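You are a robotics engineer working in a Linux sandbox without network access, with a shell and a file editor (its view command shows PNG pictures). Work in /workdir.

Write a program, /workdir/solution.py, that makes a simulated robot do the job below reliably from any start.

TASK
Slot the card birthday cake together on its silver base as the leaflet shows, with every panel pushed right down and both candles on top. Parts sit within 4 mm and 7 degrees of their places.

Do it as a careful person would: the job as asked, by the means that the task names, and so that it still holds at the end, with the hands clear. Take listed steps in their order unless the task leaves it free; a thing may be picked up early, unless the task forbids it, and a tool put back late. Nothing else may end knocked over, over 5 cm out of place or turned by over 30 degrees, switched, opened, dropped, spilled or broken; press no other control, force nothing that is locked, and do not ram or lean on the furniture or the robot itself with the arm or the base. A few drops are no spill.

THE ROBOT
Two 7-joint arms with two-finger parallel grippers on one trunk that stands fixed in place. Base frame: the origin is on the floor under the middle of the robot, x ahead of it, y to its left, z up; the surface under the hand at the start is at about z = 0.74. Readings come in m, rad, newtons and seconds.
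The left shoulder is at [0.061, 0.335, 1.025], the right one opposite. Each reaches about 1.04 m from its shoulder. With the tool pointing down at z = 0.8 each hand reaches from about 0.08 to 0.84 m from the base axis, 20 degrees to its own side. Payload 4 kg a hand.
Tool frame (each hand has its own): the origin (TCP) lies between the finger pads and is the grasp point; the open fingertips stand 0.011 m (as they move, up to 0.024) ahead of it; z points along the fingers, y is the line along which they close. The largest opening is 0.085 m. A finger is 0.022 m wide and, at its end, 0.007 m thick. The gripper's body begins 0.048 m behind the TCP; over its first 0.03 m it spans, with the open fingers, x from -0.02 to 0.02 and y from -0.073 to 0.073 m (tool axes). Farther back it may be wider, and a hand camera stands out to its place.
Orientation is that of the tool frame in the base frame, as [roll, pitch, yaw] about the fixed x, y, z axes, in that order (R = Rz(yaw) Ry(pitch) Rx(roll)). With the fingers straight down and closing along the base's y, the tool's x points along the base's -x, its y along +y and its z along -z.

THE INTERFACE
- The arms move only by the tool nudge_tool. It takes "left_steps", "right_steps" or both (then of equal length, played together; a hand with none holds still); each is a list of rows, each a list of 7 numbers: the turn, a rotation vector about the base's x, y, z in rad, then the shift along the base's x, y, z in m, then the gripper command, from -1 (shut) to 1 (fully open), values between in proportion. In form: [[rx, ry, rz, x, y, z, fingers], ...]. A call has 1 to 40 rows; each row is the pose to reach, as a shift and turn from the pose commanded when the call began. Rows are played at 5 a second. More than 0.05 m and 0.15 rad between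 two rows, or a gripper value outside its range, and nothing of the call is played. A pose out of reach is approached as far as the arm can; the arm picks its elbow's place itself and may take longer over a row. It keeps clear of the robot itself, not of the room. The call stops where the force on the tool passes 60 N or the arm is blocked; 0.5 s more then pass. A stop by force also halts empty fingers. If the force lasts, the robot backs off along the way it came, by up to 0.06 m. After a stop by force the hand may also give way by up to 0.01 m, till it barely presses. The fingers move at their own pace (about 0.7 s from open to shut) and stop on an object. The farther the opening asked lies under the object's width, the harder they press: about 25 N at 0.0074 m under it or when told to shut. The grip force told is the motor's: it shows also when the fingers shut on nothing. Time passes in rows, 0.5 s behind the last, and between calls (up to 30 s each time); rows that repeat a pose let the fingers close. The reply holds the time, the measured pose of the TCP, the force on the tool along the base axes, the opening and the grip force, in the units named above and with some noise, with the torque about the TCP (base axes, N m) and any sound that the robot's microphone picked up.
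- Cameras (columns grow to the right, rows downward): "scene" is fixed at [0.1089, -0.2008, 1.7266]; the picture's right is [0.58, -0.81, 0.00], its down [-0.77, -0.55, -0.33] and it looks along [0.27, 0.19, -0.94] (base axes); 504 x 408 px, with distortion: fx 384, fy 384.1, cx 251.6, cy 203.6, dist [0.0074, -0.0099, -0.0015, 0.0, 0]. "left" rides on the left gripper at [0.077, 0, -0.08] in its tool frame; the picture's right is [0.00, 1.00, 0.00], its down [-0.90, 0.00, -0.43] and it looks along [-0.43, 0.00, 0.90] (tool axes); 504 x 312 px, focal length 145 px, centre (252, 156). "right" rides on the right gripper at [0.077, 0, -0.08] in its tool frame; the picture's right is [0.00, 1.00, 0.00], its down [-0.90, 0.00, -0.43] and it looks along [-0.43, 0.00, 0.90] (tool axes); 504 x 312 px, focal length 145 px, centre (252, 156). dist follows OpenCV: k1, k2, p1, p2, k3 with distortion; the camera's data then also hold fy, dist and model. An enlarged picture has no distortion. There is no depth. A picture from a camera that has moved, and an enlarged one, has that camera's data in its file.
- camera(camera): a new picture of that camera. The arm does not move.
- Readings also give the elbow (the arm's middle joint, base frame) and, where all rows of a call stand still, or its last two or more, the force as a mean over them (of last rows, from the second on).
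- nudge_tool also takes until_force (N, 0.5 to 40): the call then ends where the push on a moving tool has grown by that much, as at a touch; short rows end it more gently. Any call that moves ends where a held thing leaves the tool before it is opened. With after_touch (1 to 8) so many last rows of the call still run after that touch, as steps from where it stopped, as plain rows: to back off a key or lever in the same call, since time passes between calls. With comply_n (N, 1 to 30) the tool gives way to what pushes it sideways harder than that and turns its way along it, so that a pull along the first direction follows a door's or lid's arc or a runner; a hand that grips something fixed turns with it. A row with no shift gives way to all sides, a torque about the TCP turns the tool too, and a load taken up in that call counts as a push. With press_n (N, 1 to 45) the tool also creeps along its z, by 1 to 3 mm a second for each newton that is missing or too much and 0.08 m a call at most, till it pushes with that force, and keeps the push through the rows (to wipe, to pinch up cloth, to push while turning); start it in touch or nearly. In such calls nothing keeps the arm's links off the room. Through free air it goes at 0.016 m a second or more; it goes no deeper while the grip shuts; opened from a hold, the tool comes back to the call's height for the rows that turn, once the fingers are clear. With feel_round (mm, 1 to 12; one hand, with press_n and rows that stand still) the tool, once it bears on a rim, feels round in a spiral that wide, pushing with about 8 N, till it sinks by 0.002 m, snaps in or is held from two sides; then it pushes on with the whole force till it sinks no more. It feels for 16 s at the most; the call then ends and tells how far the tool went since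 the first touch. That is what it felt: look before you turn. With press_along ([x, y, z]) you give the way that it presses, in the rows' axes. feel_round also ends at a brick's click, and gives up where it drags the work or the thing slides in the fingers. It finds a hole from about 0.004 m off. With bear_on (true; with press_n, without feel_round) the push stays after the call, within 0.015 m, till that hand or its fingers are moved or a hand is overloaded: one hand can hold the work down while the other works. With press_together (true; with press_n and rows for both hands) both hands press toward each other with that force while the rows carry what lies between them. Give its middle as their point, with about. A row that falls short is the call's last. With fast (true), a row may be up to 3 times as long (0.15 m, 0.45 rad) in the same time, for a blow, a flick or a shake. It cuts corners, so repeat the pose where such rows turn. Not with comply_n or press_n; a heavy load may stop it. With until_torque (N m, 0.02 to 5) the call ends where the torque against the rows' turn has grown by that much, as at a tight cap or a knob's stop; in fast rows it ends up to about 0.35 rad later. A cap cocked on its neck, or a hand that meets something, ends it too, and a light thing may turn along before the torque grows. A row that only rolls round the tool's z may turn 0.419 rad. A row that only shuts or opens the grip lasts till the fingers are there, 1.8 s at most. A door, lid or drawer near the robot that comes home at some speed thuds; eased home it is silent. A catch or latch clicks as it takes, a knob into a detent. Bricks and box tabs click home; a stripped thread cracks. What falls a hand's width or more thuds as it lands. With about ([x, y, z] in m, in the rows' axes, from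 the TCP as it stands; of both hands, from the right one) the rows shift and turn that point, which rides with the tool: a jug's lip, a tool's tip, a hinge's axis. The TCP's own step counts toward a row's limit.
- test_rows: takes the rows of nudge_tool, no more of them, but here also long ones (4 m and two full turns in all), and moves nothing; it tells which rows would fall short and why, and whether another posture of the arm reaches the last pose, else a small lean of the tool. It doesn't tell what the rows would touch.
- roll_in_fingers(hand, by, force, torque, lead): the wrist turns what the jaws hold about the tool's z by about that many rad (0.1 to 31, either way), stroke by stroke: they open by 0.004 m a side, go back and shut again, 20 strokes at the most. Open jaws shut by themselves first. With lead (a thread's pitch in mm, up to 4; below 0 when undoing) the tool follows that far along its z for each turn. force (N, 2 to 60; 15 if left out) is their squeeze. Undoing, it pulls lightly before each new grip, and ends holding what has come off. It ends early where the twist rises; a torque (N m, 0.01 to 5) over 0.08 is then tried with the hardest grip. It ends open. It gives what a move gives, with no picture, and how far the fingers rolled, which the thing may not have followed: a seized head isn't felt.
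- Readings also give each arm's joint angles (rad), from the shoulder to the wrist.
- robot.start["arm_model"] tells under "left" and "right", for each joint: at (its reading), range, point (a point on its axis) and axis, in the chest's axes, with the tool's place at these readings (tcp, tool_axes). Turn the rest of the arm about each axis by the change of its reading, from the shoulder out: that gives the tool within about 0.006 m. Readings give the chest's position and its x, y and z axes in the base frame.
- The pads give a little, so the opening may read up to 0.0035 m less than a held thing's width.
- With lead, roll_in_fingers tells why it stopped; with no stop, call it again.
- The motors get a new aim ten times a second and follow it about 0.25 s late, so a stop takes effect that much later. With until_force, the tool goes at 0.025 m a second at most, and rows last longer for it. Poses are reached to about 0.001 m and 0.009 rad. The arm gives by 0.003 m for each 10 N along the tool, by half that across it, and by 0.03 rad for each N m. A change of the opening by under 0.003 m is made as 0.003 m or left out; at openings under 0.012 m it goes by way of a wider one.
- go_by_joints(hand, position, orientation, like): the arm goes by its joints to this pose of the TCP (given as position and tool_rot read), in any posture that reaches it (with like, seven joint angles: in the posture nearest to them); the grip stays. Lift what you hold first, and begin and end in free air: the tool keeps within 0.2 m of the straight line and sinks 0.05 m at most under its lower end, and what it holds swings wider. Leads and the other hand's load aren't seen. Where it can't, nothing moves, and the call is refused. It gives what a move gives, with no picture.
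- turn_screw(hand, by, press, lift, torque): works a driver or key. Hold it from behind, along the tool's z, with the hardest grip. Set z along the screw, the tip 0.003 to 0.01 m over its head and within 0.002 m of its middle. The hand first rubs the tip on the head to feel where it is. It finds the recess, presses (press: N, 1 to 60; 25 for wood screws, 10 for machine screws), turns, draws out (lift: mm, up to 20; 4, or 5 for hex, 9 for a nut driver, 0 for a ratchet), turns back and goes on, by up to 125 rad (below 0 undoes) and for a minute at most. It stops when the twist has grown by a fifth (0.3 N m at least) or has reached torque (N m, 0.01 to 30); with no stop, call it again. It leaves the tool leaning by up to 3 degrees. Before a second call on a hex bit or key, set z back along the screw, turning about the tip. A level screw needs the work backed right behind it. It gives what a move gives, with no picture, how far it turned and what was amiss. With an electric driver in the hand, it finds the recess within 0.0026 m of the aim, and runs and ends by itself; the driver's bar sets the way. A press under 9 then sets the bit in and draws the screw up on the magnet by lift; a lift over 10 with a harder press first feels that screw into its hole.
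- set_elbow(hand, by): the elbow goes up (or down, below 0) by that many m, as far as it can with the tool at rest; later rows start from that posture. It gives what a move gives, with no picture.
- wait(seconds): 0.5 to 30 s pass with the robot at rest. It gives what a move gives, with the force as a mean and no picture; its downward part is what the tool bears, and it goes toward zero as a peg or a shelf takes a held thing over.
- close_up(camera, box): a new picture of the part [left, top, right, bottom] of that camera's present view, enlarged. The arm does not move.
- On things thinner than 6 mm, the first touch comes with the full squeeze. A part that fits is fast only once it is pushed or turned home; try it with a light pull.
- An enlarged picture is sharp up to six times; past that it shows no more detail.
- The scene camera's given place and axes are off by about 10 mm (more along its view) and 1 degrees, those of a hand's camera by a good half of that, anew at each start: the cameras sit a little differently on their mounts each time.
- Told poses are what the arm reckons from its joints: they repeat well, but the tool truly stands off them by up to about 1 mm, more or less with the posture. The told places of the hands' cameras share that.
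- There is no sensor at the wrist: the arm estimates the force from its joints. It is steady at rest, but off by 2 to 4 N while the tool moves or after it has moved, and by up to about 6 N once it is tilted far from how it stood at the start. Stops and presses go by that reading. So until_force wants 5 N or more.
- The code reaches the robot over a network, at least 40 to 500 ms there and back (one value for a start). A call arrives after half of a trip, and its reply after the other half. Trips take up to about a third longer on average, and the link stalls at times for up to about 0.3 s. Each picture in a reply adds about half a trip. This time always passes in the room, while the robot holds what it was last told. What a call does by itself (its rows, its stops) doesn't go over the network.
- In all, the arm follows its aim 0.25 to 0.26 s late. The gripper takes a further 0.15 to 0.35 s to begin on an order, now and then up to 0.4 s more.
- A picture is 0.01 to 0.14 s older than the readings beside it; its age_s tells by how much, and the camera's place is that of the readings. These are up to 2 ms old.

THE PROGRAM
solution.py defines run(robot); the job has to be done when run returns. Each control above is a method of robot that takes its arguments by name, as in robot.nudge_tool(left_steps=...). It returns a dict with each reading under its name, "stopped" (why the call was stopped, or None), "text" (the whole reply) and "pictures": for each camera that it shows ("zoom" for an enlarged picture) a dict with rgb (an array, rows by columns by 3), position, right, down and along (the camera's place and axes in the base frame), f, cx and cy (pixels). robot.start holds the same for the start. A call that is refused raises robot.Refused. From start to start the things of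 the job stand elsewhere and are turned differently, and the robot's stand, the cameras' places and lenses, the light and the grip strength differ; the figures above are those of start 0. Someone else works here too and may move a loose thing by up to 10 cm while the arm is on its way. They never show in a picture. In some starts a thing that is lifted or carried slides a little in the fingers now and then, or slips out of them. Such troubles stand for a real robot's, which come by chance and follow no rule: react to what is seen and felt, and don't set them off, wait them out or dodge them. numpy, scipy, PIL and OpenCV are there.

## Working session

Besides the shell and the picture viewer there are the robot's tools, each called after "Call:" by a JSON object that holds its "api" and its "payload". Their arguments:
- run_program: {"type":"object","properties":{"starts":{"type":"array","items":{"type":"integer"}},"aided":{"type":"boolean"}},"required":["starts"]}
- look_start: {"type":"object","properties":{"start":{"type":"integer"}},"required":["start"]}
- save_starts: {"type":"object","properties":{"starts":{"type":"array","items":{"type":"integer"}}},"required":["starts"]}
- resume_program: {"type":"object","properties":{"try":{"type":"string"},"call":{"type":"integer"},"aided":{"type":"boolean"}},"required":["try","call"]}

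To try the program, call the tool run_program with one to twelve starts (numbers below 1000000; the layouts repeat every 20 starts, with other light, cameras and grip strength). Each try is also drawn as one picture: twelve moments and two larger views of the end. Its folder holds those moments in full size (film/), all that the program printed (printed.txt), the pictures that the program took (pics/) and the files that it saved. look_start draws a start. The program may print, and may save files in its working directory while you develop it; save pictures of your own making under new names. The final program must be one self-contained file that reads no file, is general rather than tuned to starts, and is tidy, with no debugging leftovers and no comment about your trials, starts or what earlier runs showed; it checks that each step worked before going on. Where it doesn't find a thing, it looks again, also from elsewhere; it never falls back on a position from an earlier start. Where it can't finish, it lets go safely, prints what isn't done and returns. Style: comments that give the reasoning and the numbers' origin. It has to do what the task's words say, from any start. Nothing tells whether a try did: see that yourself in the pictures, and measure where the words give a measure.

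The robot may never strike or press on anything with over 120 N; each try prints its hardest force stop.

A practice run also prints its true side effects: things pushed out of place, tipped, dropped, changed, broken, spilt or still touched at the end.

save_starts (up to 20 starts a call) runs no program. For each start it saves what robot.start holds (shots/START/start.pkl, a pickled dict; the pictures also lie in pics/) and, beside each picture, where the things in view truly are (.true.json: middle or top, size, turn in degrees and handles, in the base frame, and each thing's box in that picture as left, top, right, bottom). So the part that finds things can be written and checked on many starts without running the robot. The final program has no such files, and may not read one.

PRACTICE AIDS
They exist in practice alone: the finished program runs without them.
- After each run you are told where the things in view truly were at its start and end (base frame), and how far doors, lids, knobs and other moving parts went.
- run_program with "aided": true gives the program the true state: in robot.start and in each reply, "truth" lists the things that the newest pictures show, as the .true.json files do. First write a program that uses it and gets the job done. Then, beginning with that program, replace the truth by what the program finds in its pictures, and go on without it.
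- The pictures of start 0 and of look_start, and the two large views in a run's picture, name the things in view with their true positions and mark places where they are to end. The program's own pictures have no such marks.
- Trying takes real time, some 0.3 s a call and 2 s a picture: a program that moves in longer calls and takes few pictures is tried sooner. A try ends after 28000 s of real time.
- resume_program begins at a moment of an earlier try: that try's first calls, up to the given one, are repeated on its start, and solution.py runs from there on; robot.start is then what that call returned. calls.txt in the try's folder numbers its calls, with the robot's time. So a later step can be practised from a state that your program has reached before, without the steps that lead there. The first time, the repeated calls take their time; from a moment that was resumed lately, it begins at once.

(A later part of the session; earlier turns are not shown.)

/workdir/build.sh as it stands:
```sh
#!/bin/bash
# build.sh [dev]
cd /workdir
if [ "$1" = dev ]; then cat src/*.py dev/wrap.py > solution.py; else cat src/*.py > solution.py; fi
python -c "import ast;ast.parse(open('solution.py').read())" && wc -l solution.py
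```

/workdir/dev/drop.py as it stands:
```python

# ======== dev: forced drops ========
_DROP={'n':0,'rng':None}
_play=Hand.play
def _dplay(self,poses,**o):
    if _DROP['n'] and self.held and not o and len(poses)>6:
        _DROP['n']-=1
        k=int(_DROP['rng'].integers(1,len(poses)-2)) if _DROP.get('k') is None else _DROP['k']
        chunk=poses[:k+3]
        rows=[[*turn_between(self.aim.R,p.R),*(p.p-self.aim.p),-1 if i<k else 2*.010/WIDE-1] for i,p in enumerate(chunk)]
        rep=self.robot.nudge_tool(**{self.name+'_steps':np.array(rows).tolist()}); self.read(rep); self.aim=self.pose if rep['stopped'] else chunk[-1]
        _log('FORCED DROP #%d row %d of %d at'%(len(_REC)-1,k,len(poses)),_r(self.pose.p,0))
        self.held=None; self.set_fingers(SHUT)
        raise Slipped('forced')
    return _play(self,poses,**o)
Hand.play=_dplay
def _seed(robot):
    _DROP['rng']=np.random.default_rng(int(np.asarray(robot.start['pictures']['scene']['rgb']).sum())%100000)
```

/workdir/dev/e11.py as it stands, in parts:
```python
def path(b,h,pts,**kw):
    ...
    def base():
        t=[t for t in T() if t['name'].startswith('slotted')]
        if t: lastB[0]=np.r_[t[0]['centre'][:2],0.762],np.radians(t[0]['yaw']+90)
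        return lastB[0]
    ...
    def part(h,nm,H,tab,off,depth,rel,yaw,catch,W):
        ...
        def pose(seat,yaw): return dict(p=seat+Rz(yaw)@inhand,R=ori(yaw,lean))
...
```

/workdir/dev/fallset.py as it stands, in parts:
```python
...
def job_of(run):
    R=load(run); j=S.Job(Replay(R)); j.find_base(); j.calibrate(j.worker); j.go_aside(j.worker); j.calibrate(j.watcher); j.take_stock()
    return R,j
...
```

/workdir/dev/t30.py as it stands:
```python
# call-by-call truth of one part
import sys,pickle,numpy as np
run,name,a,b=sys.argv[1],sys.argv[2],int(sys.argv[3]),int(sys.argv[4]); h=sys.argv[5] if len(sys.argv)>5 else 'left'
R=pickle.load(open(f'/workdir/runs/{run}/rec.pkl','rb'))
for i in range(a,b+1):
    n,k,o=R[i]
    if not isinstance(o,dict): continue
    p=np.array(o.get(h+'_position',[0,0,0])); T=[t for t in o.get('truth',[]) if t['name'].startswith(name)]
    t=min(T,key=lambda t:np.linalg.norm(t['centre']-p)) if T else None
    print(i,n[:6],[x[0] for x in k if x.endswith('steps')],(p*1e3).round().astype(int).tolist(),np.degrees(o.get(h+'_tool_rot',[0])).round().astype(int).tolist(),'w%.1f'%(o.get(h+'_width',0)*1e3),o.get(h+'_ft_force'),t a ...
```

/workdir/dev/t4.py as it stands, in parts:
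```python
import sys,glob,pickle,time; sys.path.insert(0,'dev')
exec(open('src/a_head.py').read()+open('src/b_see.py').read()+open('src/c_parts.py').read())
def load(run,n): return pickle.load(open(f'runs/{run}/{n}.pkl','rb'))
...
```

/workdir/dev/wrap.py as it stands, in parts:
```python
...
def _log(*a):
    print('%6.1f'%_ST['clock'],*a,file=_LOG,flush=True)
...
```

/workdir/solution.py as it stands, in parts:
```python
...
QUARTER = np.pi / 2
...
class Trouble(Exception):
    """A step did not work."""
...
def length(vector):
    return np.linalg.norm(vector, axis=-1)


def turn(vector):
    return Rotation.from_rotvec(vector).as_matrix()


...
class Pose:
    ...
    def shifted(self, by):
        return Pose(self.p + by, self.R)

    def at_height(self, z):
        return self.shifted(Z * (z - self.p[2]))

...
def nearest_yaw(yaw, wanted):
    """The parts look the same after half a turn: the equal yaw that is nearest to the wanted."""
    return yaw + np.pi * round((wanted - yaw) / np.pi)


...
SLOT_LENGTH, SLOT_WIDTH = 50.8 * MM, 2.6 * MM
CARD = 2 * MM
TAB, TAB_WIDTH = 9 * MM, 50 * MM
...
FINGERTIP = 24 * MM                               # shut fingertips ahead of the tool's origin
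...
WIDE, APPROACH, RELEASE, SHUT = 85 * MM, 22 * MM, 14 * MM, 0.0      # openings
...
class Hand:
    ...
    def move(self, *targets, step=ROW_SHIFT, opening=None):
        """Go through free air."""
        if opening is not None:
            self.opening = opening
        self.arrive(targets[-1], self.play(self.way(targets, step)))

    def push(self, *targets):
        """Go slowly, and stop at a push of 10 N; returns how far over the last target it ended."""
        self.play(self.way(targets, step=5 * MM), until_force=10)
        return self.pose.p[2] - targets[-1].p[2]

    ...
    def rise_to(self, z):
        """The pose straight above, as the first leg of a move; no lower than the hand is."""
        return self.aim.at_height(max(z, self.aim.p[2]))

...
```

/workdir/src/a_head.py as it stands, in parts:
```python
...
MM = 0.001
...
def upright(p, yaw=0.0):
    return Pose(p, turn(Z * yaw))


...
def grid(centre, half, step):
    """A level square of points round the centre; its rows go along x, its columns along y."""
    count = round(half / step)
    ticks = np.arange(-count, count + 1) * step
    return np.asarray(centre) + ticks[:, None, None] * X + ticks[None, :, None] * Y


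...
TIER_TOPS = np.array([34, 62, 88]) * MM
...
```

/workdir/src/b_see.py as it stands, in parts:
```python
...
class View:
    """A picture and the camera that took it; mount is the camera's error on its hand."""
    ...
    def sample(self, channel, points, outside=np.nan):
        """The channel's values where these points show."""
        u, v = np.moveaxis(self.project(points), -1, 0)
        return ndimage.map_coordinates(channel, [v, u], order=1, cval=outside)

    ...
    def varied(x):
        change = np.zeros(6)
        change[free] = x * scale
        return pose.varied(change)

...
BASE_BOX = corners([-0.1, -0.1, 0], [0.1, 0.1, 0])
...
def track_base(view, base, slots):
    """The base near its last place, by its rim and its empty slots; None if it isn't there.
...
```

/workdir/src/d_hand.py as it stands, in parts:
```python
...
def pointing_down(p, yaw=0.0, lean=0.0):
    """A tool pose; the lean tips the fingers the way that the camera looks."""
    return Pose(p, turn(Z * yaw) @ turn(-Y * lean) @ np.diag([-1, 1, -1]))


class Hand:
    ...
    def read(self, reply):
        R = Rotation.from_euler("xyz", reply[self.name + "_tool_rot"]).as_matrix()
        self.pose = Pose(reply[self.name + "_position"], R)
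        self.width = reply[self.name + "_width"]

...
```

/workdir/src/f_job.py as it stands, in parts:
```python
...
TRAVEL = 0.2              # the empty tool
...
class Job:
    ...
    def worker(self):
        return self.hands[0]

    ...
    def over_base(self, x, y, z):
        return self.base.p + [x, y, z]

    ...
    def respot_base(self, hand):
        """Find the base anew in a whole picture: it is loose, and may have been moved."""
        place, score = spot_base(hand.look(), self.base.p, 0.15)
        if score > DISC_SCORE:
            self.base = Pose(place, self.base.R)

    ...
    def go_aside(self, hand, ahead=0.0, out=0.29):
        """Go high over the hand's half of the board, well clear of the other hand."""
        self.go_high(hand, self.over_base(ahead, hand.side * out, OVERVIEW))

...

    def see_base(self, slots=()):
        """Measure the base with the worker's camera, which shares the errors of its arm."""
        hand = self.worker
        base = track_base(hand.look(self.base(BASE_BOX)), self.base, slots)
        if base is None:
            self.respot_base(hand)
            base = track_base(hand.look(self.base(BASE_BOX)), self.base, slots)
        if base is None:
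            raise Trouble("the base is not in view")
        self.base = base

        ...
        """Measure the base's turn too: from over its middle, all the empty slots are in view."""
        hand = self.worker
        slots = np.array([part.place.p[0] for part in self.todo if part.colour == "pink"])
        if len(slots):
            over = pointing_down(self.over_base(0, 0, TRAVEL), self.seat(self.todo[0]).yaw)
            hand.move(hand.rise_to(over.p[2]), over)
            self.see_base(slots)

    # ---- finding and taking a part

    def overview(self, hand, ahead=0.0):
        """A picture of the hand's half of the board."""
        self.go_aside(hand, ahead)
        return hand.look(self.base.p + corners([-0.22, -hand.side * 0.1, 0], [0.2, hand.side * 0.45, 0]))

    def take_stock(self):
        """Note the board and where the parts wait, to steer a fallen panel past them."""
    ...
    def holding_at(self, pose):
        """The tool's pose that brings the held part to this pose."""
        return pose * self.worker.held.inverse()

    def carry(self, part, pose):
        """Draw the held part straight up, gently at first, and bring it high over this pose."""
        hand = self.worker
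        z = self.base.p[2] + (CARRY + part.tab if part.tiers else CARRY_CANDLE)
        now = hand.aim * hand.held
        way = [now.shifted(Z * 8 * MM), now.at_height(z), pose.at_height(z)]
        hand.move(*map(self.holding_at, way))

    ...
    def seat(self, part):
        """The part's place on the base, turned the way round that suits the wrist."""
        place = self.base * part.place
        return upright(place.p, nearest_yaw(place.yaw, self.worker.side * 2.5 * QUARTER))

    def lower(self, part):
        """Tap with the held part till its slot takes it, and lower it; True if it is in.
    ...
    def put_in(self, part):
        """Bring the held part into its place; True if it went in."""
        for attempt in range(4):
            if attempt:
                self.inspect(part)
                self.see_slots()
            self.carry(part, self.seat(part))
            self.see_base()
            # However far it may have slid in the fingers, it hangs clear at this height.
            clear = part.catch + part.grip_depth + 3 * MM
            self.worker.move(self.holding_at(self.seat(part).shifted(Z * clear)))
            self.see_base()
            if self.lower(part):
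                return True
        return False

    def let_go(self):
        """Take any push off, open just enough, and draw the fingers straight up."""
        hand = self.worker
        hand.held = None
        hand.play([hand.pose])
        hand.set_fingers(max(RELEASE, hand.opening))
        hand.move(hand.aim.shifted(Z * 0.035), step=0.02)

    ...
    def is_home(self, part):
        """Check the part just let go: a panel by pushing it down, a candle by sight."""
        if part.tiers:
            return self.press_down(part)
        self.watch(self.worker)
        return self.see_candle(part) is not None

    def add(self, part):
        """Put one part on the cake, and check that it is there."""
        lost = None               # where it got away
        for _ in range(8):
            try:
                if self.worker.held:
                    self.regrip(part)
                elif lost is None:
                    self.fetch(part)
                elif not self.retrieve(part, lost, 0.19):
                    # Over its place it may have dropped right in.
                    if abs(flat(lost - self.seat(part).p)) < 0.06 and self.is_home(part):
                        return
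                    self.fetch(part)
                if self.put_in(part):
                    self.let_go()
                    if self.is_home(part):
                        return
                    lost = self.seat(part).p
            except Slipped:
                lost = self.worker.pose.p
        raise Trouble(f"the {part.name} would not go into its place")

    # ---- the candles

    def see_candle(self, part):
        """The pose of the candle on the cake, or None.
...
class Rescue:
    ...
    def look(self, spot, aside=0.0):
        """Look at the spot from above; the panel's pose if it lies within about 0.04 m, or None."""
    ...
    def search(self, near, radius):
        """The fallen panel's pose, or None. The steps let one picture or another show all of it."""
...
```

```bash
cd /workdir && python dev/t30.py 052_start55 "low cream" 578 589 left | cut -c1-260; python dev/t30.py 051_start40 "medium cream" 329 339 right | cut -c1-260; grep -h "held thing left" runs/04[5-9]*/log.txt runs/05*/log.txt | wc -l; for f in runs/04[5-9]*/log.txt runs/05*/log.txt; do grep -B3 "held thing left" $f | grep -E "retrieve|regrip|take|STOP|pinch|scoop" | cut -c1-90 | tr '\n' '|' | sed "s#^#$f #"; grep -q "held thing left" $f && echo; done
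```

```text
578 nudge_ ['l'] [548, 81, 923] [180, -5, 0] w2.9 [1.6, -0.6, -1.4] ([0.516, 0.08, 0.889], -1.0, 9) 
579 nudge_ ['r'] [547, 81, 922] [180, -5, 0] w2.9 [2.1, -0.8, -0.2] ([0.516, 0.08, 0.888], -1.0, 9) 
580 close_ [] [0, 0, 0] [0] w0.0 None ([0.378, -0.225, 0.767], -90.0, 0) 
581 nudge_ ['l'] [524, 232, 927] [-180, -12, 0] w2.3 [-0.1, -0.6, 0.0] ([0.497, 0.231, 0.889], -1.0, 5) 
582 nudge_ ['l'] [523, 232, 834] [-180, -12, 0] w2.3 [-0.1, 0.2, -0.8] ([0.496, 0.231, 0.797], -1.0, 5) 
583 nudge_ ['l'] [524, 232, 805] [-180, -12, 0] w2.3 [1.4, 0.7, 0.2] ([0.496, 0.231, 0.767], 0.0, 4) stopped in row 8 (left hand): 
584 nudge_ ['l'] [524, 232, 802] [-180, -12, 0] w11.9 [2.2, 0.5, 0.2] ([0.497, 0.233, 0.767], 0.0, 12) 
585 nudge_ ['l'] [482, 232, 791] [-180, 0, 0] w11.9 [0.0, -0.8, 0.4] ([0.496, 0.233, 0.767], 0.0, 11) 
586 nudge_ ['l'] [482, 232, 791] [180, 0, 0] w2.3 [0.7, 0.0, 0.8] ([0.496, 0.231, 0.767], 0.0, 0) 
587 nudge_ ['l'] [483, 229, 910] [180, 0, 0] w0.0 [0.0, 0.2, 0.6] ([0.493, 0.232, 0.767], 0.0, 0) stopped in row 5 (left hand): 
588 go_by_ [] [483, 229, 910] [180, 0, 0] w0.0 [0.2, 0.2, 0.5] ([0.493, 0.232, 0.767], 0.0, 0) 
589 nudge_ ['l'] [483, 229, 992] [180, 0, 0] w0.0 [0.1, -0.9, -1.4] ([0.493, 0.232, 0.767], 0.0, 0) 
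329 nudge_ ['l'] [541, -33, 950] [-180, 3, 0] w2.4 [0.4, -1.8, 0.4] ([0.513, -0.033, 0.902], 0.0, 4) 
330 close_ [] [0, 0, 0] [0] w0.0 None ([0.49, -0.325, 0.781], -90.0, 0) 
331 nudge_ ['r'] [521, -183, 953] [180, 0, 0] w2.4 [0.2, 0.5, -0.1] ([0.495, -0.183, 0.903], 0.0, 2) 
332 nudge_ ['r'] [521, -184, 861] [180, 0, 0] w2.4 [0.3, -0.7, -0.6] ([0.496, -0.184, 0.809], 0.0, 2) 
333 nudge_ ['r'] [523, -183, 832] [-180, 1, 0] w2.4 [0.2, -0.7, 1.6] ([0.496, -0.184, 0.781], 0.0, 0) stopped in row 8 (right hand):
334 nudge_ ['r'] [523, -183, 829] [-180, 1, 0] w11.9 [0.4, -0.7, 0.3] ([0.496, -0.184, 0.781], 0.0, 0) 
335 nudge_ ['r'] [479, -183, 820] [-180, 0, 0] w11.9 [1.4, -0.7, 0.5] ([0.496, -0.184, 0.781], 0.0, 0) 
336 nudge_ ['r'] [479, -183, 820] [-180, 0, 0] w2.4 [1.4, -0.7, 0.4] ([0.496, -0.184, 0.781], 0.0, 0) 
337 nudge_ ['r'] [479, -182, 939] [-180, 0, 0] w0.0 [-0.4, -0.4, -0.7] ([0.495, -0.184, 0.781], 0.0, 0) stopped in row 5 (right hand):
338 go_by_ [] [479, -182, 940] [-180, 0, 0] w0.0 [0.1, -0.9, -0.1] ([0.495, -0.184, 0.781], 0.0, 0) 
339 nudge_ ['r'] [479, -181, 993] [-180, 0, 0] w0.0 [-0.4, 0.0, -1.5] ([0.495, -0.184, 0.781], 0.0, 0) 
10
runs/045_start14/log.txt  478.9 STOP #219 stopped in row 4 (left hand): the held thing left the tool; the commanded| 904.1 #427 scoop True left width 2.3 | 906.2 STOP #428 stopped in row 8 (left hand): the held thing left the tool; the commanded|
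runs/047_start26/log.txt  132.8 #67 take medium pink panel None | 135.3 STOP #68 stopped in row 9 (left hand): the held thing left the tool; the commanded | 567.3 STOP #250 stopped in row 4 (left hand): the held thing left the tool; the commanded|
runs/048_start21/log.txt  353.2 #209 take medium cream panel None | 354.5 STOP #210 stopped in row 5 (right hand): the held thing left the tool; the commande|
runs/051_start40/log.txt  316.4 #188 take medium cream panel None | 318.8 STOP #189 stopped in row 10 (right hand): the held thing left the tool; the command| 624.9 #336 regrip medium cream panel None | 624.9 #336 retrieve medium cream panel True (18.5s)| 626.2 STOP #337 stopped in row 5 (right hand): the held thing left the tool; the commande|
runs/052_start55/log.txt  402.1 #201 pinch True right width 2.3 | 404.6 STOP #202 stopped in row 7 (right hand): the held thing left the tool; the commande|1255.0 #586 regrip low cream panel None |1255.0 #586 retrieve low cream panel True (27.4s)|1256.6 STOP #587 stopped in row 5 (left hand): the held thing left the tool; the commanded|
runs/052_start59/log.txt  153.1 #86 take medium pink panel None | 155.8 STOP #87 stopped in row 12 (left hand): the held thing left the tool; the commanded|
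```

```bash
cd /workdir && python - <<'E'
p='src/f_job.py'; s=open(p).read()
s=s.replace("""        hand = self.worker
        self.carry(part, upright(self.base.p, hand.neutral))
        for swing in (0, 0.25):""","""        hand = self.worker
        # With the tool upright over the middle, the arm gets there however the part is held.
        self.carry(part, pointing_down(self.base.p, hand.neutral) * hand.held)
        for swing in (0, 0.25):""")
s=s.replace("""        lost = None               # where it got away
        for _ in range(8):""","""        lost = None               # where it got away, or was let go
        setbacks = 0
        for _ in range(8):""")
s=s.replace("""                if self.put_in(part):
                    self.let_go()
                    if self.is_home(part):
                        return
                    lost = self.seat(part).p
            except Slipped:
                lost = self.worker.pose.p
""","""                if self.put_in(part):
                    lost = self.seat(part).p
                    self.let_go()
                    if self.is_home(part):
                        return
            except Slipped:
                lost = self.worker.pose.p
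            except (Trouble, self.robot.Refused):
                setbacks += 1
                if setbacks == 3:
                    raise
""")
open(p,'w').write(s)
E
./build.sh; cat dev/x7.py dev/x9.py; cat dev/regress.py | head -70
```

```text
1727 solution.py
# forced drops on the pink panels only
_take=Job.take
def _dtake(job,part,pose):
    _take(job,part,pose)
    k=job.parts.index(part)
    if k in _DROP['which']: _DROP['which'].remove(k); _DROP['n']=1
Job.take=_dtake
_add=Job.add
def _dadd(job,part):
    if not _DROP['which'] and not _DROP['n']: raise Trouble('all drops recovered')
    _add(job,part)
Job.add=_dadd
_run2=run
def run(robot):
    _seed(robot); rng=_DROP['rng']
    _DROP['which']=sorted(rng.choice(5,3,replace=False).tolist())
    _log('drops',_DROP['which'])
    _run2(robot)
# make the pink panels lean in their slots
def _tip(job,part,s):
    hand=job.worker; seat=job.seat(part)
    def T(y,z): return seat*pointing_down([15*MM,y,z])*Pose(-Z*FINGERTIP)
    h=part.height-6*MM; y0=-s*14*MM; y1=-s*(8*MM-0.062*h)
    hand.move(T(y0,.16),opening=SHUT); hand.move(T(y0,h+.01)); hand.push(T(y0,h)); hand.push(T(y1,h),T(y1,h)); hand.push(T(y0,h)); hand.move(T(y0,.16))
_add=Job.add
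def _dadd(job,part):
    if part is job.parts[7]: raise Trouble('panels done')
    if part.name=='tall cream panel':
        for k in (1,2,0): _tip(job,job.parts[k],_DROP['rng'].choice([-1,1]))
        job.go_aside(job.worker); job.robot.camera(camera='scene')
    _log('LEANS',[(t['name'][:6],round(t['centre'][0]*1e3),t['tilt']) for t in _ST['truth'] if 'pink' in t['name'] or 'slotted' in t['name']]) if part.colour=='cream' else 0
    _add(job,part)
Job.add=_dadd
_lower=Job.lower
def _dlower(job,part):
    if part.colour=='cream': _log('LEANS',[(t['name'][:6],round(t['centre'][0]*1e3),t['tilt']) for t in _ST['truth'] if 'pink' in t['name'] or 'slotted' in t['name']])
    return _lower(job,part)
Job.lower=_dlower
_run2=run
def run(robot):
    _seed(robot); _run2(robot)
"""Current vision on the captured calls; prints where it differs."""
import sys,glob,os,types,pickle,numpy as np,time
sys.path.insert(0,'/workdir/dev')
from rec import *
S=types.ModuleType('sol'); sys.modules['sol']=S
exec(''.join(open(f).read() for f in sorted(glob.glob('/workdir/src/*.py'))),S.__dict__)
if __name__=='__main__':
  parts={p.name:p for p in S.leaflet()}; n=0; D=[]; T=[]
  for f in sorted(glob.glob('/workdir/cases/%s*.pkl'%(sys.argv[1] if len(sys.argv)>1 else ''))):
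    run=os.path.basename(f)[:-4]; R=load(run)
    for c in pickle.load(open(f,'rb')):
        v=S.View(pic(R,c['i']),S.Pose(*c['mount'])); t=time.time()
        r=getattr(S,c['fn'])(v,parts[c['part']],S.Pose(*c['guess'])); n+=1; T.append(time.time()-t)
        if (r is None)!=(c['res'] is None): print(run,c['i'],c['fn'],c['part'],'was',c['res'] is not None,'now',r is not None)
        elif r is not None:
            d=(r.p-c['res'][0])*1e3; D.append(np.linalg.norm(d))
            if D[-1]>0.5: print(run,c['i'],c['fn'],c['part'],'moved',d.round(1))
  print(n,'cases; median move %.3f; time max %.1f mean %.2f'%(np.median(D),max(T),np.mean(T)))
```

```bash
cd /workdir && cat > dev/t31.py <<'E'
import sys; sys.path.insert(0,'/workdir/dev')
from fallset import *
from sol import *
def pink_yaw(view, base):
    places, pink = grid(Z * TIER_TOPS[0], 0.065, MM), view.pink()
    def sharpness(yaw):
        profile = view.sample(pink, (base * upright([0, 0, 0], yaw))(places), 0).mean(axis=1)
        return np.sum(np.diff(profile) ** 2)
    best=0
    for ticks in (np.arange(-90,90),np.arange(-1,1,0.1)):
        best=max(best+np.radians(ticks),key=sharpness)
    return best
for run in sys.argv[1:]:
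    R,j=job_of(run); done=0; out=[]; ims=[]
    for l in open(f'/workdir/runs/{run}/log.txt'):
        if re.search(r'#\d+ add ',l): done+=1
        m=re.search(r'#(\d+) track_base moved .* yaw (\S+) .*tyaw (\S+)',l)
        if m and done>=5:
            i=int(m.group(1)); hand=[h for h in j.hands if h.name==R[i][1]['camera']][0]
            t=[t for t in R[i][2]['truth'] if 'slotted' in t['name']]
            if not t: continue
            b=upright([*t[0]['centre'][:2],j.base.p[2]],np.radians(float(m.group(2))))
            v=View(pic(R,i),hand.mount); t0=time.time(); y=pink_yaw(v,b); t0=time.time()-t0
            out.append('%d:%.1f'%(done,np.degrees(y))+('' if m.group(3)=='-90.0' else '(%s)'%m.group(3)))
            ims.append(cv2.resize(bgr(R,i),(400,330)))
    print(run,' '.join(out),'%.1fs'%t0)
cv2.imwrite('view/a.png',np.vstack([np.hstack(ims[:4]),np.hstack(ims[-4:])]))
E
python dev/t31.py 052_start40 052_start55 052_start58 052_start59 052_start53 052_start47
```

```text
052_start40 5:0.4 5:0.4 6:0.3 6:0.3 7:0.5 7:0.3 7:0.3 7:0.5 7:0.4 8:0.5 8:0.8 8:0.8 8:0.5 8:0.4 8:0.5 8:0.4 9:0.1 9:0.1 10:0.1 10:0.1 11:-0.0 11:0.1 0.2s
052_start55 5:0.1 5:0.1 6:-1.0(-91.0) 6:-1.0(-91.0) 7:-0.5(-91.0) 7:-0.6(-91.0) 8:-0.7(-91.0) 8:-0.6(-91.0) 8:-0.4(-91.0) 8:-0.6(-91.0) 8:-0.5(-91.0) 8:-0.4(-91.0) 8:-0.4(-91.0) 8:-0.5(-91.0) 8:-0.6(-91.0) 8:-0.6(-91.0) 8:-0.6(-91.0) 8:-0.9(-91.0) 8:-0.8(-91.0) 8:-0.8(-91.0) 8:-0.8(-91.0) 8:-0.8(-91.0) 8:-0.6(-91.0) 8:-0.9(-91.0) 8:-0.8(-91.0) 8:-0.6(-91.0) 8:0.2(-91.0) 8:-0.6(-91.0) 8:-0.5(-91.0) 9:-0.4(-91.0) 9:-0.4(-91.0) 10:-0.4(-91.0) 10:-0.4(-91.0) 11:-0.3(-91.0) 11:-0.4(-91.0) 0.2s
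052_start58 5:-0.0 5:-0.1 6:-0.0 6:-0.0 7:-0.3 7:-0.1 8:-0.1 8:-0.2 9:-0.4 9:-0.3 9:-0.2 9:-0.4 9:-0.5 0.2s
052_start59 5:-0.1 5:-0.0 5:-0.2 5:-0.1 5:-0.2 5:-0.2 5:-0.2 6:0.3(-89.0) 6:0.3(-89.0) 7:-0.4 7:-0.4 8:-0.2 8:-0.3 9:-0.4 9:-0.4 10:-0.0 10:-0.1 11:-0.1 11:-0.1 0.2s
052_start53 5:-0.1 5:-0.1 6:-0.1 6:-0.0 7:-0.2 7:-0.0 7:-0.2 7:0.3 7:-0.2 7:-0.1 7:-0.1 8:-0.0 8:-0.1 8:-0.1 8:0.3 8:-0.0 8:-0.1 8:-0.0 8:-0.0 9:0.3 9:0.1 10:0.4 10:0.3 11:0.3 11:0.3 0.2s
052_start47 5:-0.0 5:0.1 6:-0.0 6:-0.0 7:-0.0 7:-0.1 8:-0.0 8:0.1 9:0.2 9:0.2 9:0.2 9:0.3 9:0.3 9:0.3 9:-0.0 9:0.1 9:0.2 9:0.2 9:0.1 9:0.1 9:0.1 10:0.3 10:0.2 11:0.2 11:0.1 0.2s
```

View /workdir/view/a.png

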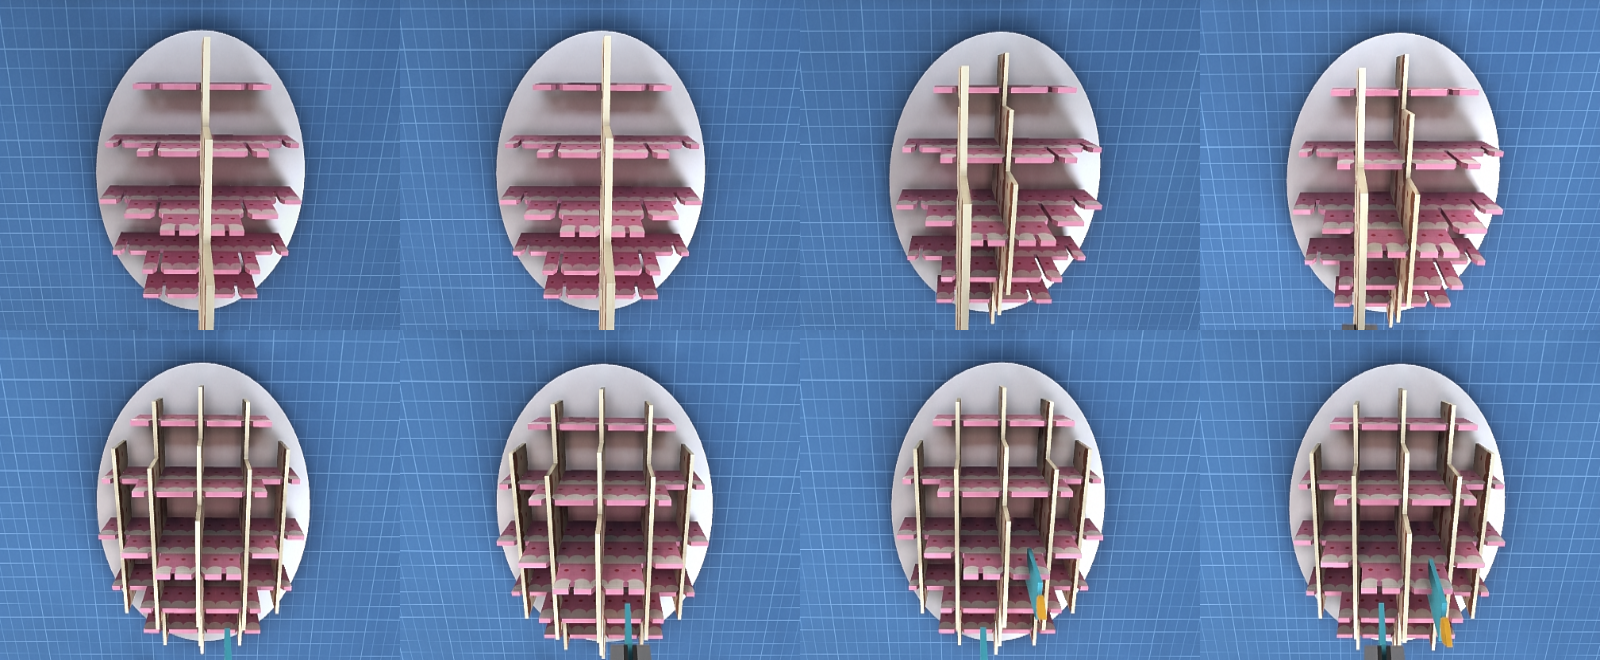

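```bash
cd /workdir && python - <<'E'
p='src/b_see.py'; s=open(p).read()
s=s.rstrip('\n')+'''


def align_base(view, base):
    """The base, turned to suit the pink panels if they are off by more than their slots allow.

    Projected onto one level, their level edges keep their direction, and make the sharpest
    stripes when summed along it.
    """
    places, pink = grid(Z * TIER_TOPS[0], 0.065, MM), view.pink()

    def sharpness(yaw):
        stripes = view.sample(pink, base(places @ turn(Z * yaw).T), outside=0).mean(axis=1)
        return np.sum(np.diff(stripes) ** 2)

    yaw = 0
    for degrees in (np.arange(-90, 90), np.arange(-1, 1, 0.1)):
        yaw = max(yaw + np.radians(degrees), key=sharpness)
    return base.varied([0, 0, 0, 0, 0, yaw]) if abs(yaw) > (SLOT_WIDTH - CARD) / TAB_WIDTH else base


'''
open(p,'w').write(s)
p='src/f_job.py'; s=open(p).read()
a=s.index("    def see_base(self"); b=s.index("    # ---- finding and taking a part")
s=s[:a]+'''    def empty_slots(self):
        return np.array([part.place.p[0] for part in self.todo if part.colour == "pink"])

    def see_base(self, slots=()):
        """Measure the base with the worker's camera, which shares the errors of its arm.

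        Returns how far it has moved.
        """
        hand, before = self.worker, self.base
        for _ in range(3):
            view = hand.look(self.base(BASE_BOX))
            base = track_base(view, self.base, slots)
            if base:
                self.base = base if len(self.empty_slots()) else align_base(view, base)
                return length(base.p - before.p)
            self.respot_base(hand)
        raise Trouble("the base is not in view")

    def see_slots(self):
        """Measure the base from over its middle, where all the empty slots are in view."""
        hand = self.worker
        over = pointing_down(self.over_base(0, 0, TRAVEL), self.seat(self.todo[0]).yaw)
        hand.move(hand.rise_to(over.p[2]), over)
        self.see_base(self.empty_slots())

'''+s[b:]
s=s.replace("""            clear = part.catch + part.grip_depth + 3 * MM
            self.worker.move(self.holding_at(self.seat(part).shifted(Z * clear)))
            self.see_base()
            if self.lower(part):
""","""            clear = self.holding_at(self.seat(part)).shifted(Z * (part.catch + part.grip_depth + 3 * MM))
            self.worker.move(clear.at_height(self.worker.aim.p[2]), clear)
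            if self.see_base() < 3 * MM and self.lower(part):
""")
open(p,'w').write(s)
E
cat > dev/x11.py <<'E'
# the robot itself shoves and turns the base between steps, without telling the job
def _shove(job):
    rng=_DROP['rng']; hand=job.worker; job.go_aside(job.watcher); b=job.base
    s=rng.choice([-1,1]); e=rng.choice([-1,1])
    yaw=nearest_yaw(b.yaw+QUARTER,hand.neutral)
    def T(x,y,z): return pointing_down(b([x,y,z+FINGERTIP]),yaw)
    # push the rim sideways, then drag the tall pink's end round
    d=e*rng.uniform(.02,.045)
    job.go_aside(hand); hand.move(T(0,-e*.108,.2),opening=SHUT); hand.move(T(0,-e*.108,-.008)); hand.move(T(0,-e*.096+d,-.008),step=.005); hand.move(T(0,-e*.1+d,.2))
    y=d+s*.066
    hand.move(T(-.015,y,.2),T(-.015,y,.05)); hand.push(T(-.015,y,.02)); hand.push(T(rng.uniform(0,.02),y,.02)); hand.move(hand.pose.shifted(-X*.003),hand.pose.shifted(-X*.003+Z*.2))
    job.go_aside(hand); job.robot.camera(camera='scene'); _log('SHOVED',[(t['centre'],t['yaw']) for t in _ST['truth'] if 'slotted' in t['name']])
_take=Job.take
_add=Job.add
def _dadd(job,part):
    if job.parts.index(part)==_DROP['at']: _shove(job)
    _add(job,part)
Job.add=_dadd
_run2=run
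def run(robot):
    _seed(robot); _DROP['at']=int(_DROP['rng'].choice([1,3,5,6])); _log('at',_DROP['at']); _run2(robot)
E
cat src/*.py dev/wrap.py dev/drop.py dev/x11.py > solution.py; python -c "import ast;ast.parse(open('solution.py').read())"
```

```text
(no output)
```

Call:
{"api": "run_program", "payload": {"starts": [60,61,66,73], "aided": true}}

```text
start 60: the program ran to its end; ended at 576 s after 345 calls; force stops 0; side effects: none; picture: runs/053_start60/film.png
truly, at the start (base frame, m): low pink card panel middle [0.378, 0.255, 0.771], turned -90.0 degrees; medium pink card panel middle [0.547, 0.255, 0.785], turned -90.0 degrees; tall pink card panel middle [0.603, 0.255, 0.798], turned -90.0 degrees; medium pink card panel middle [0.491, 0.255, 0.785], turned -90.0 degrees; low pink card panel middle [0.434, 0.255, 0.771], turned -90.0 degrees; low cream card panel middle [0.434, -0.325, 0.767], turned -90.0 degrees; medium cream card panel middle [0.49, -0.325, 0.781], turned -90.0 degrees; tall cream card panel middle [0.602, -0.325, 0.794], turned -90.0 degrees; medium cream card panel middle [0.546, -0.325, 0.781], turned -90.0 degrees; low cream card panel middle [0.378, -0.325, 0.767], turned -90.0 degrees; card candle middle [0.375, 0.005, 0.777], turned -90.0 degrees; card candle middle [0.375, -0.075, 0.777], turned -90.0 degrees; slotted silver base middle [0.515, -0.035, 0.756], turned -90.0 degrees; blue project board middle [0.49, -0.035, 0.751], turned -90.0 degrees; birthday cake leaflet middle [0.793, -0.01, 0.873], turned -95.0 degrees
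truly, at the end (base frame, m): low pink card panel middle [0.469, -0.068, 0.774], turned -98.0 degrees; medium pink card panel middle [0.557, -0.08, 0.788], turned -98.0 degrees; tall pink card panel middle [0.527, -0.076, 0.802], turned -98.0 degrees; medium pink card panel middle [0.497, -0.072, 0.788], turned -98.0 degrees; low pink card panel middle [0.584, -0.084, 0.774], turned -98.0 degrees; low cream card panel middle [0.535, -0.019, 0.779], turned -8.0 degrees; medium cream card panel middle [0.523, -0.106, 0.793], turned -8.0 degrees; tall cream card panel middle [0.527, -0.076, 0.806], turned -8.0 degrees; medium cream card panel middle [0.531, -0.046, 0.793], turned -8.0 degrees; low cream card panel middle [0.519, -0.133, 0.779], turned -8.0 degrees; card candle middle [0.526, -0.09, 0.862], turned 172.0 degrees; card candle middle [0.53, -0.061, 0.862], turned 172.0 degrees; blue project board middle [0.49, -0.035, 0.751], turned -90.0 degrees; birthday cake leaflet middle [0.793, -0.01, 0.873], turned -95.0 degrees; slotted silver base middle [0.527, -0.076, 0.756], turned -98.0 degrees
The cake is built.

start 61: the program ran to its end; ended at 772 s after 375 calls; force stops 0; side effects: none; picture: runs/053_start61/film.png
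truly, at the start (base frame, m): low pink card panel middle [0.328, 0.305, 0.771], turned -90.0 degrees; medium pink card panel middle [0.497, 0.305, 0.785], turned -90.0 degrees; tall pink card panel middle [0.553, 0.305, 0.798], turned -90.0 degrees; medium pink card panel middle [0.441, 0.305, 0.785], turned -90.0 degrees; low pink card panel middle [0.384, 0.305, 0.771], turned -90.0 degrees; low cream card panel middle [0.384, -0.275, 0.767], turned -90.0 degrees; medium cream card panel middle [0.44, -0.275, 0.781], turned -90.0 degrees; tall cream card panel middle [0.552, -0.275, 0.794], turned -90.0 degrees; medium cream card panel middle [0.496, -0.275, 0.781], turned -90.0 degrees; low cream card panel middle [0.328, -0.275, 0.767], turned -90.0 degrees; card candle middle [0.325, 0.055, 0.777], turned -90.0 degrees; card candle middle [0.325, -0.025, 0.777], turned -90.0 degrees; slotted silver base middle [0.465, 0.015, 0.756], turned -90.0 degrees; blue project board middle [0.44, 0.015, 0.751], turned -90.0 degrees; birthday cake leaflet middle [0.76, 0.061, 0.873], turned -88.0 degrees
truly, at the end (base frame, m): low pink card panel middle [0.425, -0.02, 0.774], turned -79.0 degrees; medium pink card panel middle [0.511, -0.003, 0.788], turned -79.0 degrees; tall pink card panel middle [0.482, -0.009, 0.801], turned -79.0 degrees; medium pink card panel middle [0.452, -0.015, 0.788], turned -79.0 degrees; low pink card panel middle [0.539, 0.002, 0.774], turned -79.0 degrees; low cream card panel middle [0.471, 0.048, 0.779], turned 11.0 degrees; medium cream card panel middle [0.488, -0.039, 0.793], turned 11.0 degrees; tall cream card panel middle [0.482, -0.009, 0.806], turned 11.0 degrees; medium cream card panel middle [0.476, 0.02, 0.793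], turned 11.0 degrees; low cream card panel middle [0.493, -0.066, 0.779], turned 11.0 degrees; card candle middle [0.325, 0.055, 0.777], turned -90.0 degrees; card candle middle [0.297, -0.023, 0.756], turned -95.0 degrees; blue project board middle [0.44, 0.015, 0.751], turned -90.0 degrees; slotted silver base middle [0.482, -0.009, 0.756], turned -79.0 degrees; birthday cake leaflet middle [0.76, 0.061, 0.873], turned -88.0 degrees
The cake is not finished: the candle would not go into its place.
Not put in: candle, candle

start 66: the program ran to its end; ended at 552 s after 316 calls; force stops 0; side effects: none; picture: runs/053_start66/film.png
truly, at the start (base frame, m): low pink card panel middle [0.328, 0.255, 0.771], turned -90.0 degrees; medium pink card panel middle [0.497, 0.255, 0.785], turned -90.0 degrees; tall pink card panel middle [0.553, 0.255, 0.798], turned -90.0 degrees; medium pink card panel middle [0.441, 0.255, 0.785], turned -90.0 degrees; low pink card panel middle [0.384, 0.255, 0.771], turned -90.0 degrees; low cream card panel middle [0.384, -0.325, 0.767], turned -90.0 degrees; medium cream card panel middle [0.44, -0.325, 0.781], turned -90.0 degrees; tall cream card panel middle [0.552, -0.325, 0.794], turned -90.0 degrees; medium cream card panel middle [0.496, -0.325, 0.781], turned -90.0 degrees; low cream card panel middle [0.328, -0.325, 0.767], turned -90.0 degrees; card candle middle [0.325, 0.005, 0.777], turned -90.0 degrees; card candle middle [0.325, -0.075, 0.777], turned -90.0 degrees; slotted silver base middle [0.465, -0.035, 0.756], turned -90.0 degrees; blue project board middle [0.44, -0.035, 0.751], turned -90.0 degrees; birthday cake leaflet middle [0.732, -0.032, 0.873], turned -87.0 degrees
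truly, at the end (base frame, m): low pink card panel middle [0.423, -0.076, 0.774], turned -80.0 degrees; medium pink card panel middle [0.509, -0.061, 0.788], turned -80.0 degrees; tall pink card panel middle [0.48, -0.066, 0.801], turned -80.0 degrees; medium pink card panel middle [0.45, -0.071, 0.788], turned -80.0 degrees; low pink card panel middle [0.537, -0.056, 0.774], turned -80.0 degrees; low cream card panel middle [0.469, -0.009, 0.779], turned 10.0 degrees; medium cream card panel middle [0.485, -0.095, 0.793], turned 10.0 degrees; tall cream card panel middle [0.48, -0.066, 0.806], turned 10.0 degrees; medium cream card panel middle [0.474, -0.036, 0.793], turned 10.0 degrees; low cream card panel middle [0.49, -0.123, 0.779], turned 10.0 degrees; card candle middle [0.482, -0.08, 0.862], turned -170.0 degrees; card candle middle [0.477, -0.051, 0.862], turned -170.0 degrees; blue project board middle [0.44, -0.035, 0.751], turned -90.0 degrees; slotted silver base middle [0.48, -0.066, 0.756], turned -80.0 degrees; birthday cake leaflet middle [0.732, -0.032, 0.873], turned -87.0 degrees
The cake is built.

start 73: the program ran to its end; ended at 552 s after 317 calls; force stops 0; side effects: none; picture: runs/053_start73/film.png
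truly, at the start (base frame, m): low pink card panel middle [0.378, 0.355, 0.771], turned -90.0 degrees; medium pink card panel middle [0.547, 0.355, 0.785], turned -90.0 degrees; tall pink card panel middle [0.603, 0.355, 0.798], turned -90.0 degrees; medium pink card panel middle [0.491, 0.355, 0.785], turned -90.0 degrees; low pink card panel middle [0.434, 0.355, 0.771], turned -90.0 degrees; low cream card panel middle [0.434, -0.225, 0.767], turned -90.0 degrees; medium cream card panel middle [0.49, -0.225, 0.781], turned -90.0 degrees; tall cream card panel middle [0.602, -0.225, 0.794], turned -90.0 degrees; medium cream card panel middle [0.546, -0.225, 0.781], turned -90.0 degrees; low cream card panel middle [0.378, -0.225, 0.767], turned -90.0 degrees; card candle middle [0.375, 0.105, 0.777], turned -90.0 degrees; card candle middle [0.375, 0.025, 0.777], turned -90.0 degrees; slotted silver base middle [0.515, 0.065, 0.756], turned -90.0 degrees; blue project board middle [0.49, 0.065, 0.751], turned -90.0 degrees; birthday cake leaflet middle [0.806, 0.064, 0.873], turned -90.0 degrees
truly, at the end (base frame, m): low pink card panel middle [0.47, 0.023, 0.774], turned -82.0 degrees; medium pink card panel middle [0.557, 0.035, 0.788], turned -82.0 degrees; tall pink card panel middle [0.528, 0.031, 0.801], turned -82.0 degrees; medium pink card panel middle [0.498, 0.027, 0.788], turned -82.0 degrees; low pink card panel middle [0.585, 0.039, 0.774], turned -82.0 degrees; low cream card panel middle [0.519, 0.088, 0.779], turned 8.0 degrees; medium cream card panel middle [0.532, 0.001, 0.793], turned 8.0 degrees; tall cream card panel middle [0.528, 0.031, 0.806], turned 8.0 degrees; medium cream card panel middle [0.524, 0.061, 0.793], turned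 8.0 degrees; low cream card panel middle [0.536, -0.026, 0.779], turned 8.0 degrees; card candle middle [0.53, 0.016, 0.862], turned -172.0 degrees; card candle middle [0.525, 0.045, 0.862], turned -172.0 degrees; blue project board middle [0.49, 0.065, 0.751], turned -90.0 degrees; slotted silver base middle [0.527, 0.03, 0.756], turned -82.0 degrees; birthday cake leaflet middle [0.806, 0.064, 0.873], turned -90.0 degrees
The cake is built.
```

```bash
cd /workdir; awk '/add low cream/{n++} n>=2' runs/053_start61/log.txt | grep -v unwind | cut -c1-200 | head -70
```

```text
 553.1 #270 add low cream panel None 
 555.2 #272 track_base moved [-0.19, 0.06] yaw 11.39 err [0.4, -0.8, 0.8] tyaw -79.0 ttilt 0 
 559.6 #275 survey candle [([-155.0, -16.0], 90), ([-154.0, 61.0], 90)] 
 564.5 #277 match_standing from guess [-1.1, 0.4, 0.0] yaw 89.9 err [1.3, -0.8, 0.8] tyaw -90.0 ttilt 0 
 572.5 #279 push short 0.3 lat [-0.32, -0.14] F [0.8, -0.1, -0.1]  
 574.2 #280 take candle None 
 576.0 STOP #281 stopped in row 5 (right hand): the held thing left the tool; the commanded pose is now the measured one
 576.0 TROUBLE #281 it slipped out of the fingers
 576.0 #281 retrieve candle False 
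 579.3 #283 track_base moved [0.01, 0.01] yaw 11.39 err [0.4, -0.8, 0.8] tyaw -79.0 ttilt 0 
 583.7 #286 survey candle [([-164.0, -28.0], 90), ([-155.0, 62.0], 90)] 
 588.6 #288 match_standing from guess [-4.9, 12.6, 0.0] yaw 85.9 err [15.9, -2.7, 21.8] tyaw -95.0 ttilt 106 
 596.6 #290 push short -0.3 lat [-0.31, 0.29] F [1.0, -0.9, -0.8]  
 602.4 TROUBLE #294 the fingers missed it
 602.4 #294 retrieve candle False 
 605.9 #296 track_base moved [-0.01, 0.31] yaw 11.39 err [0.4, -0.4, 0.8] tyaw -79.0 ttilt 0 
 610.2 #299 survey candle [([-165.0, -29.0], 90), ([-155.0, 61.0], 90)] 
 614.9 #301 match_standing from guess [-4.8, 12.5, 0.0] yaw 85.7 err [16.1, -2.5, 21.8] tyaw -95.0 ttilt 106 
 622.8 #303 push short -0.2 lat [-0.39, -0.25] F [1.7, 0.1, 0.1]  
 628.8 TROUBLE #307 the fingers missed it
 628.8 #307 retrieve candle False 
 632.4 #309 track_base moved [-0.08, -0.03] yaw 11.39 err [0.3, -0.5, 0.8] tyaw -79.0 ttilt 0 
 637.6 #312 survey candle [([-164.0, -29.0], 90), ([-154.0, 60.0], 90)] 
 642.6 #314 match_standing from guess [-5.1, 12.4, 0.0] yaw 85.7 err [15.9, -2.7, 21.8] tyaw -95.0 ttilt 106 
 650.7 #316 push short 0.7 lat [-0.88, -0.5] F [1.8, 0.0, -0.1]  
 657.3 TROUBLE #320 the fingers missed it
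 657.3 #320 retrieve candle False 
 660.8 #322 track_base moved [-0.08, -0.37] yaw 11.39 err [0.2, -0.8, 0.8] tyaw -79.0 ttilt 0 
 665.2 #325 survey candle [([-165.0, -28.0], 90), ([-154.0, 62.0], 90)] 
 669.9 #327 match_standing from guess [-4.5, 12.2, 0.0] yaw 85.1 err [16.0, -2.4, 21.8] tyaw -95.0 ttilt 106 
 678.4 #329 push short -0.4 lat [-0.34, -0.5] F [1.7, 0.4, 0.9]  
 684.2 TROUBLE #333 the fingers missed it
 684.2 #333 retrieve candle False 
 687.6 #335 track_base moved [0.1, 0.28] yaw 11.39 err [0.3, -0.6, 0.8] tyaw -79.0 ttilt 0 
 692.3 #338 survey candle [([-165.0, -28.0], 90), ([-155.0, 61.0], 90)] 
 697.0 #340 match_standing from guess [-4.8, 12.3, 0.0] yaw 85.8 err [16.0, -2.7, 21.8] tyaw -95.0 ttilt 106 
 705.0 #342 push short 0.0 lat [-0.24, -0.25] F [1.1, -0.6, 0.3]  
 710.6 TROUBLE #346 the fingers missed it
 710.6 #346 retrieve candle False 
 714.1 #348 track_base moved [-0.04, 0.01] yaw 11.39 err [0.3, -0.6, 0.8] tyaw -79.0 ttilt 0 
 718.5 #351 survey candle [([-164.0, -29.0], 90), ([-154.0, 60.0], 90)] 
 723.2 #353 match_standing from guess [-4.9, 12.6, 0.0] yaw 85.7 err [16.1, -2.7, 21.8] tyaw -95.0 ttilt 106 
 731.2 #355 push short -0.1 lat [-0.25, -0.51] F [0.5, -0.7, -0.2]  
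 737.1 TROUBLE #359 the fingers missed it
 737.1 #359 retrieve candle False 
 740.6 #361 track_base moved [0.2, -0.17] yaw 11.39 err [0.5, -0.7, 0.8] tyaw -79.0 ttilt 0 
 745.1 #364 survey candle [([-164.0, -28.0], 90), ([-154.0, 61.0], 90)] 
 749.8 #366 match_standing from guess [-4.6, 12.2, 0.0] yaw 85.9 err [16.4, -2.9, 21.8] tyaw -95.0 ttilt 106 
 757.8 #368 push short -0.3 lat [0.27, 0.23] F [0.8, -0.9, 0.8]  
 763.3 TROUBLE #372 the fingers missed it
 763.3 TROUBLE #372 the candle would not go into its place
```

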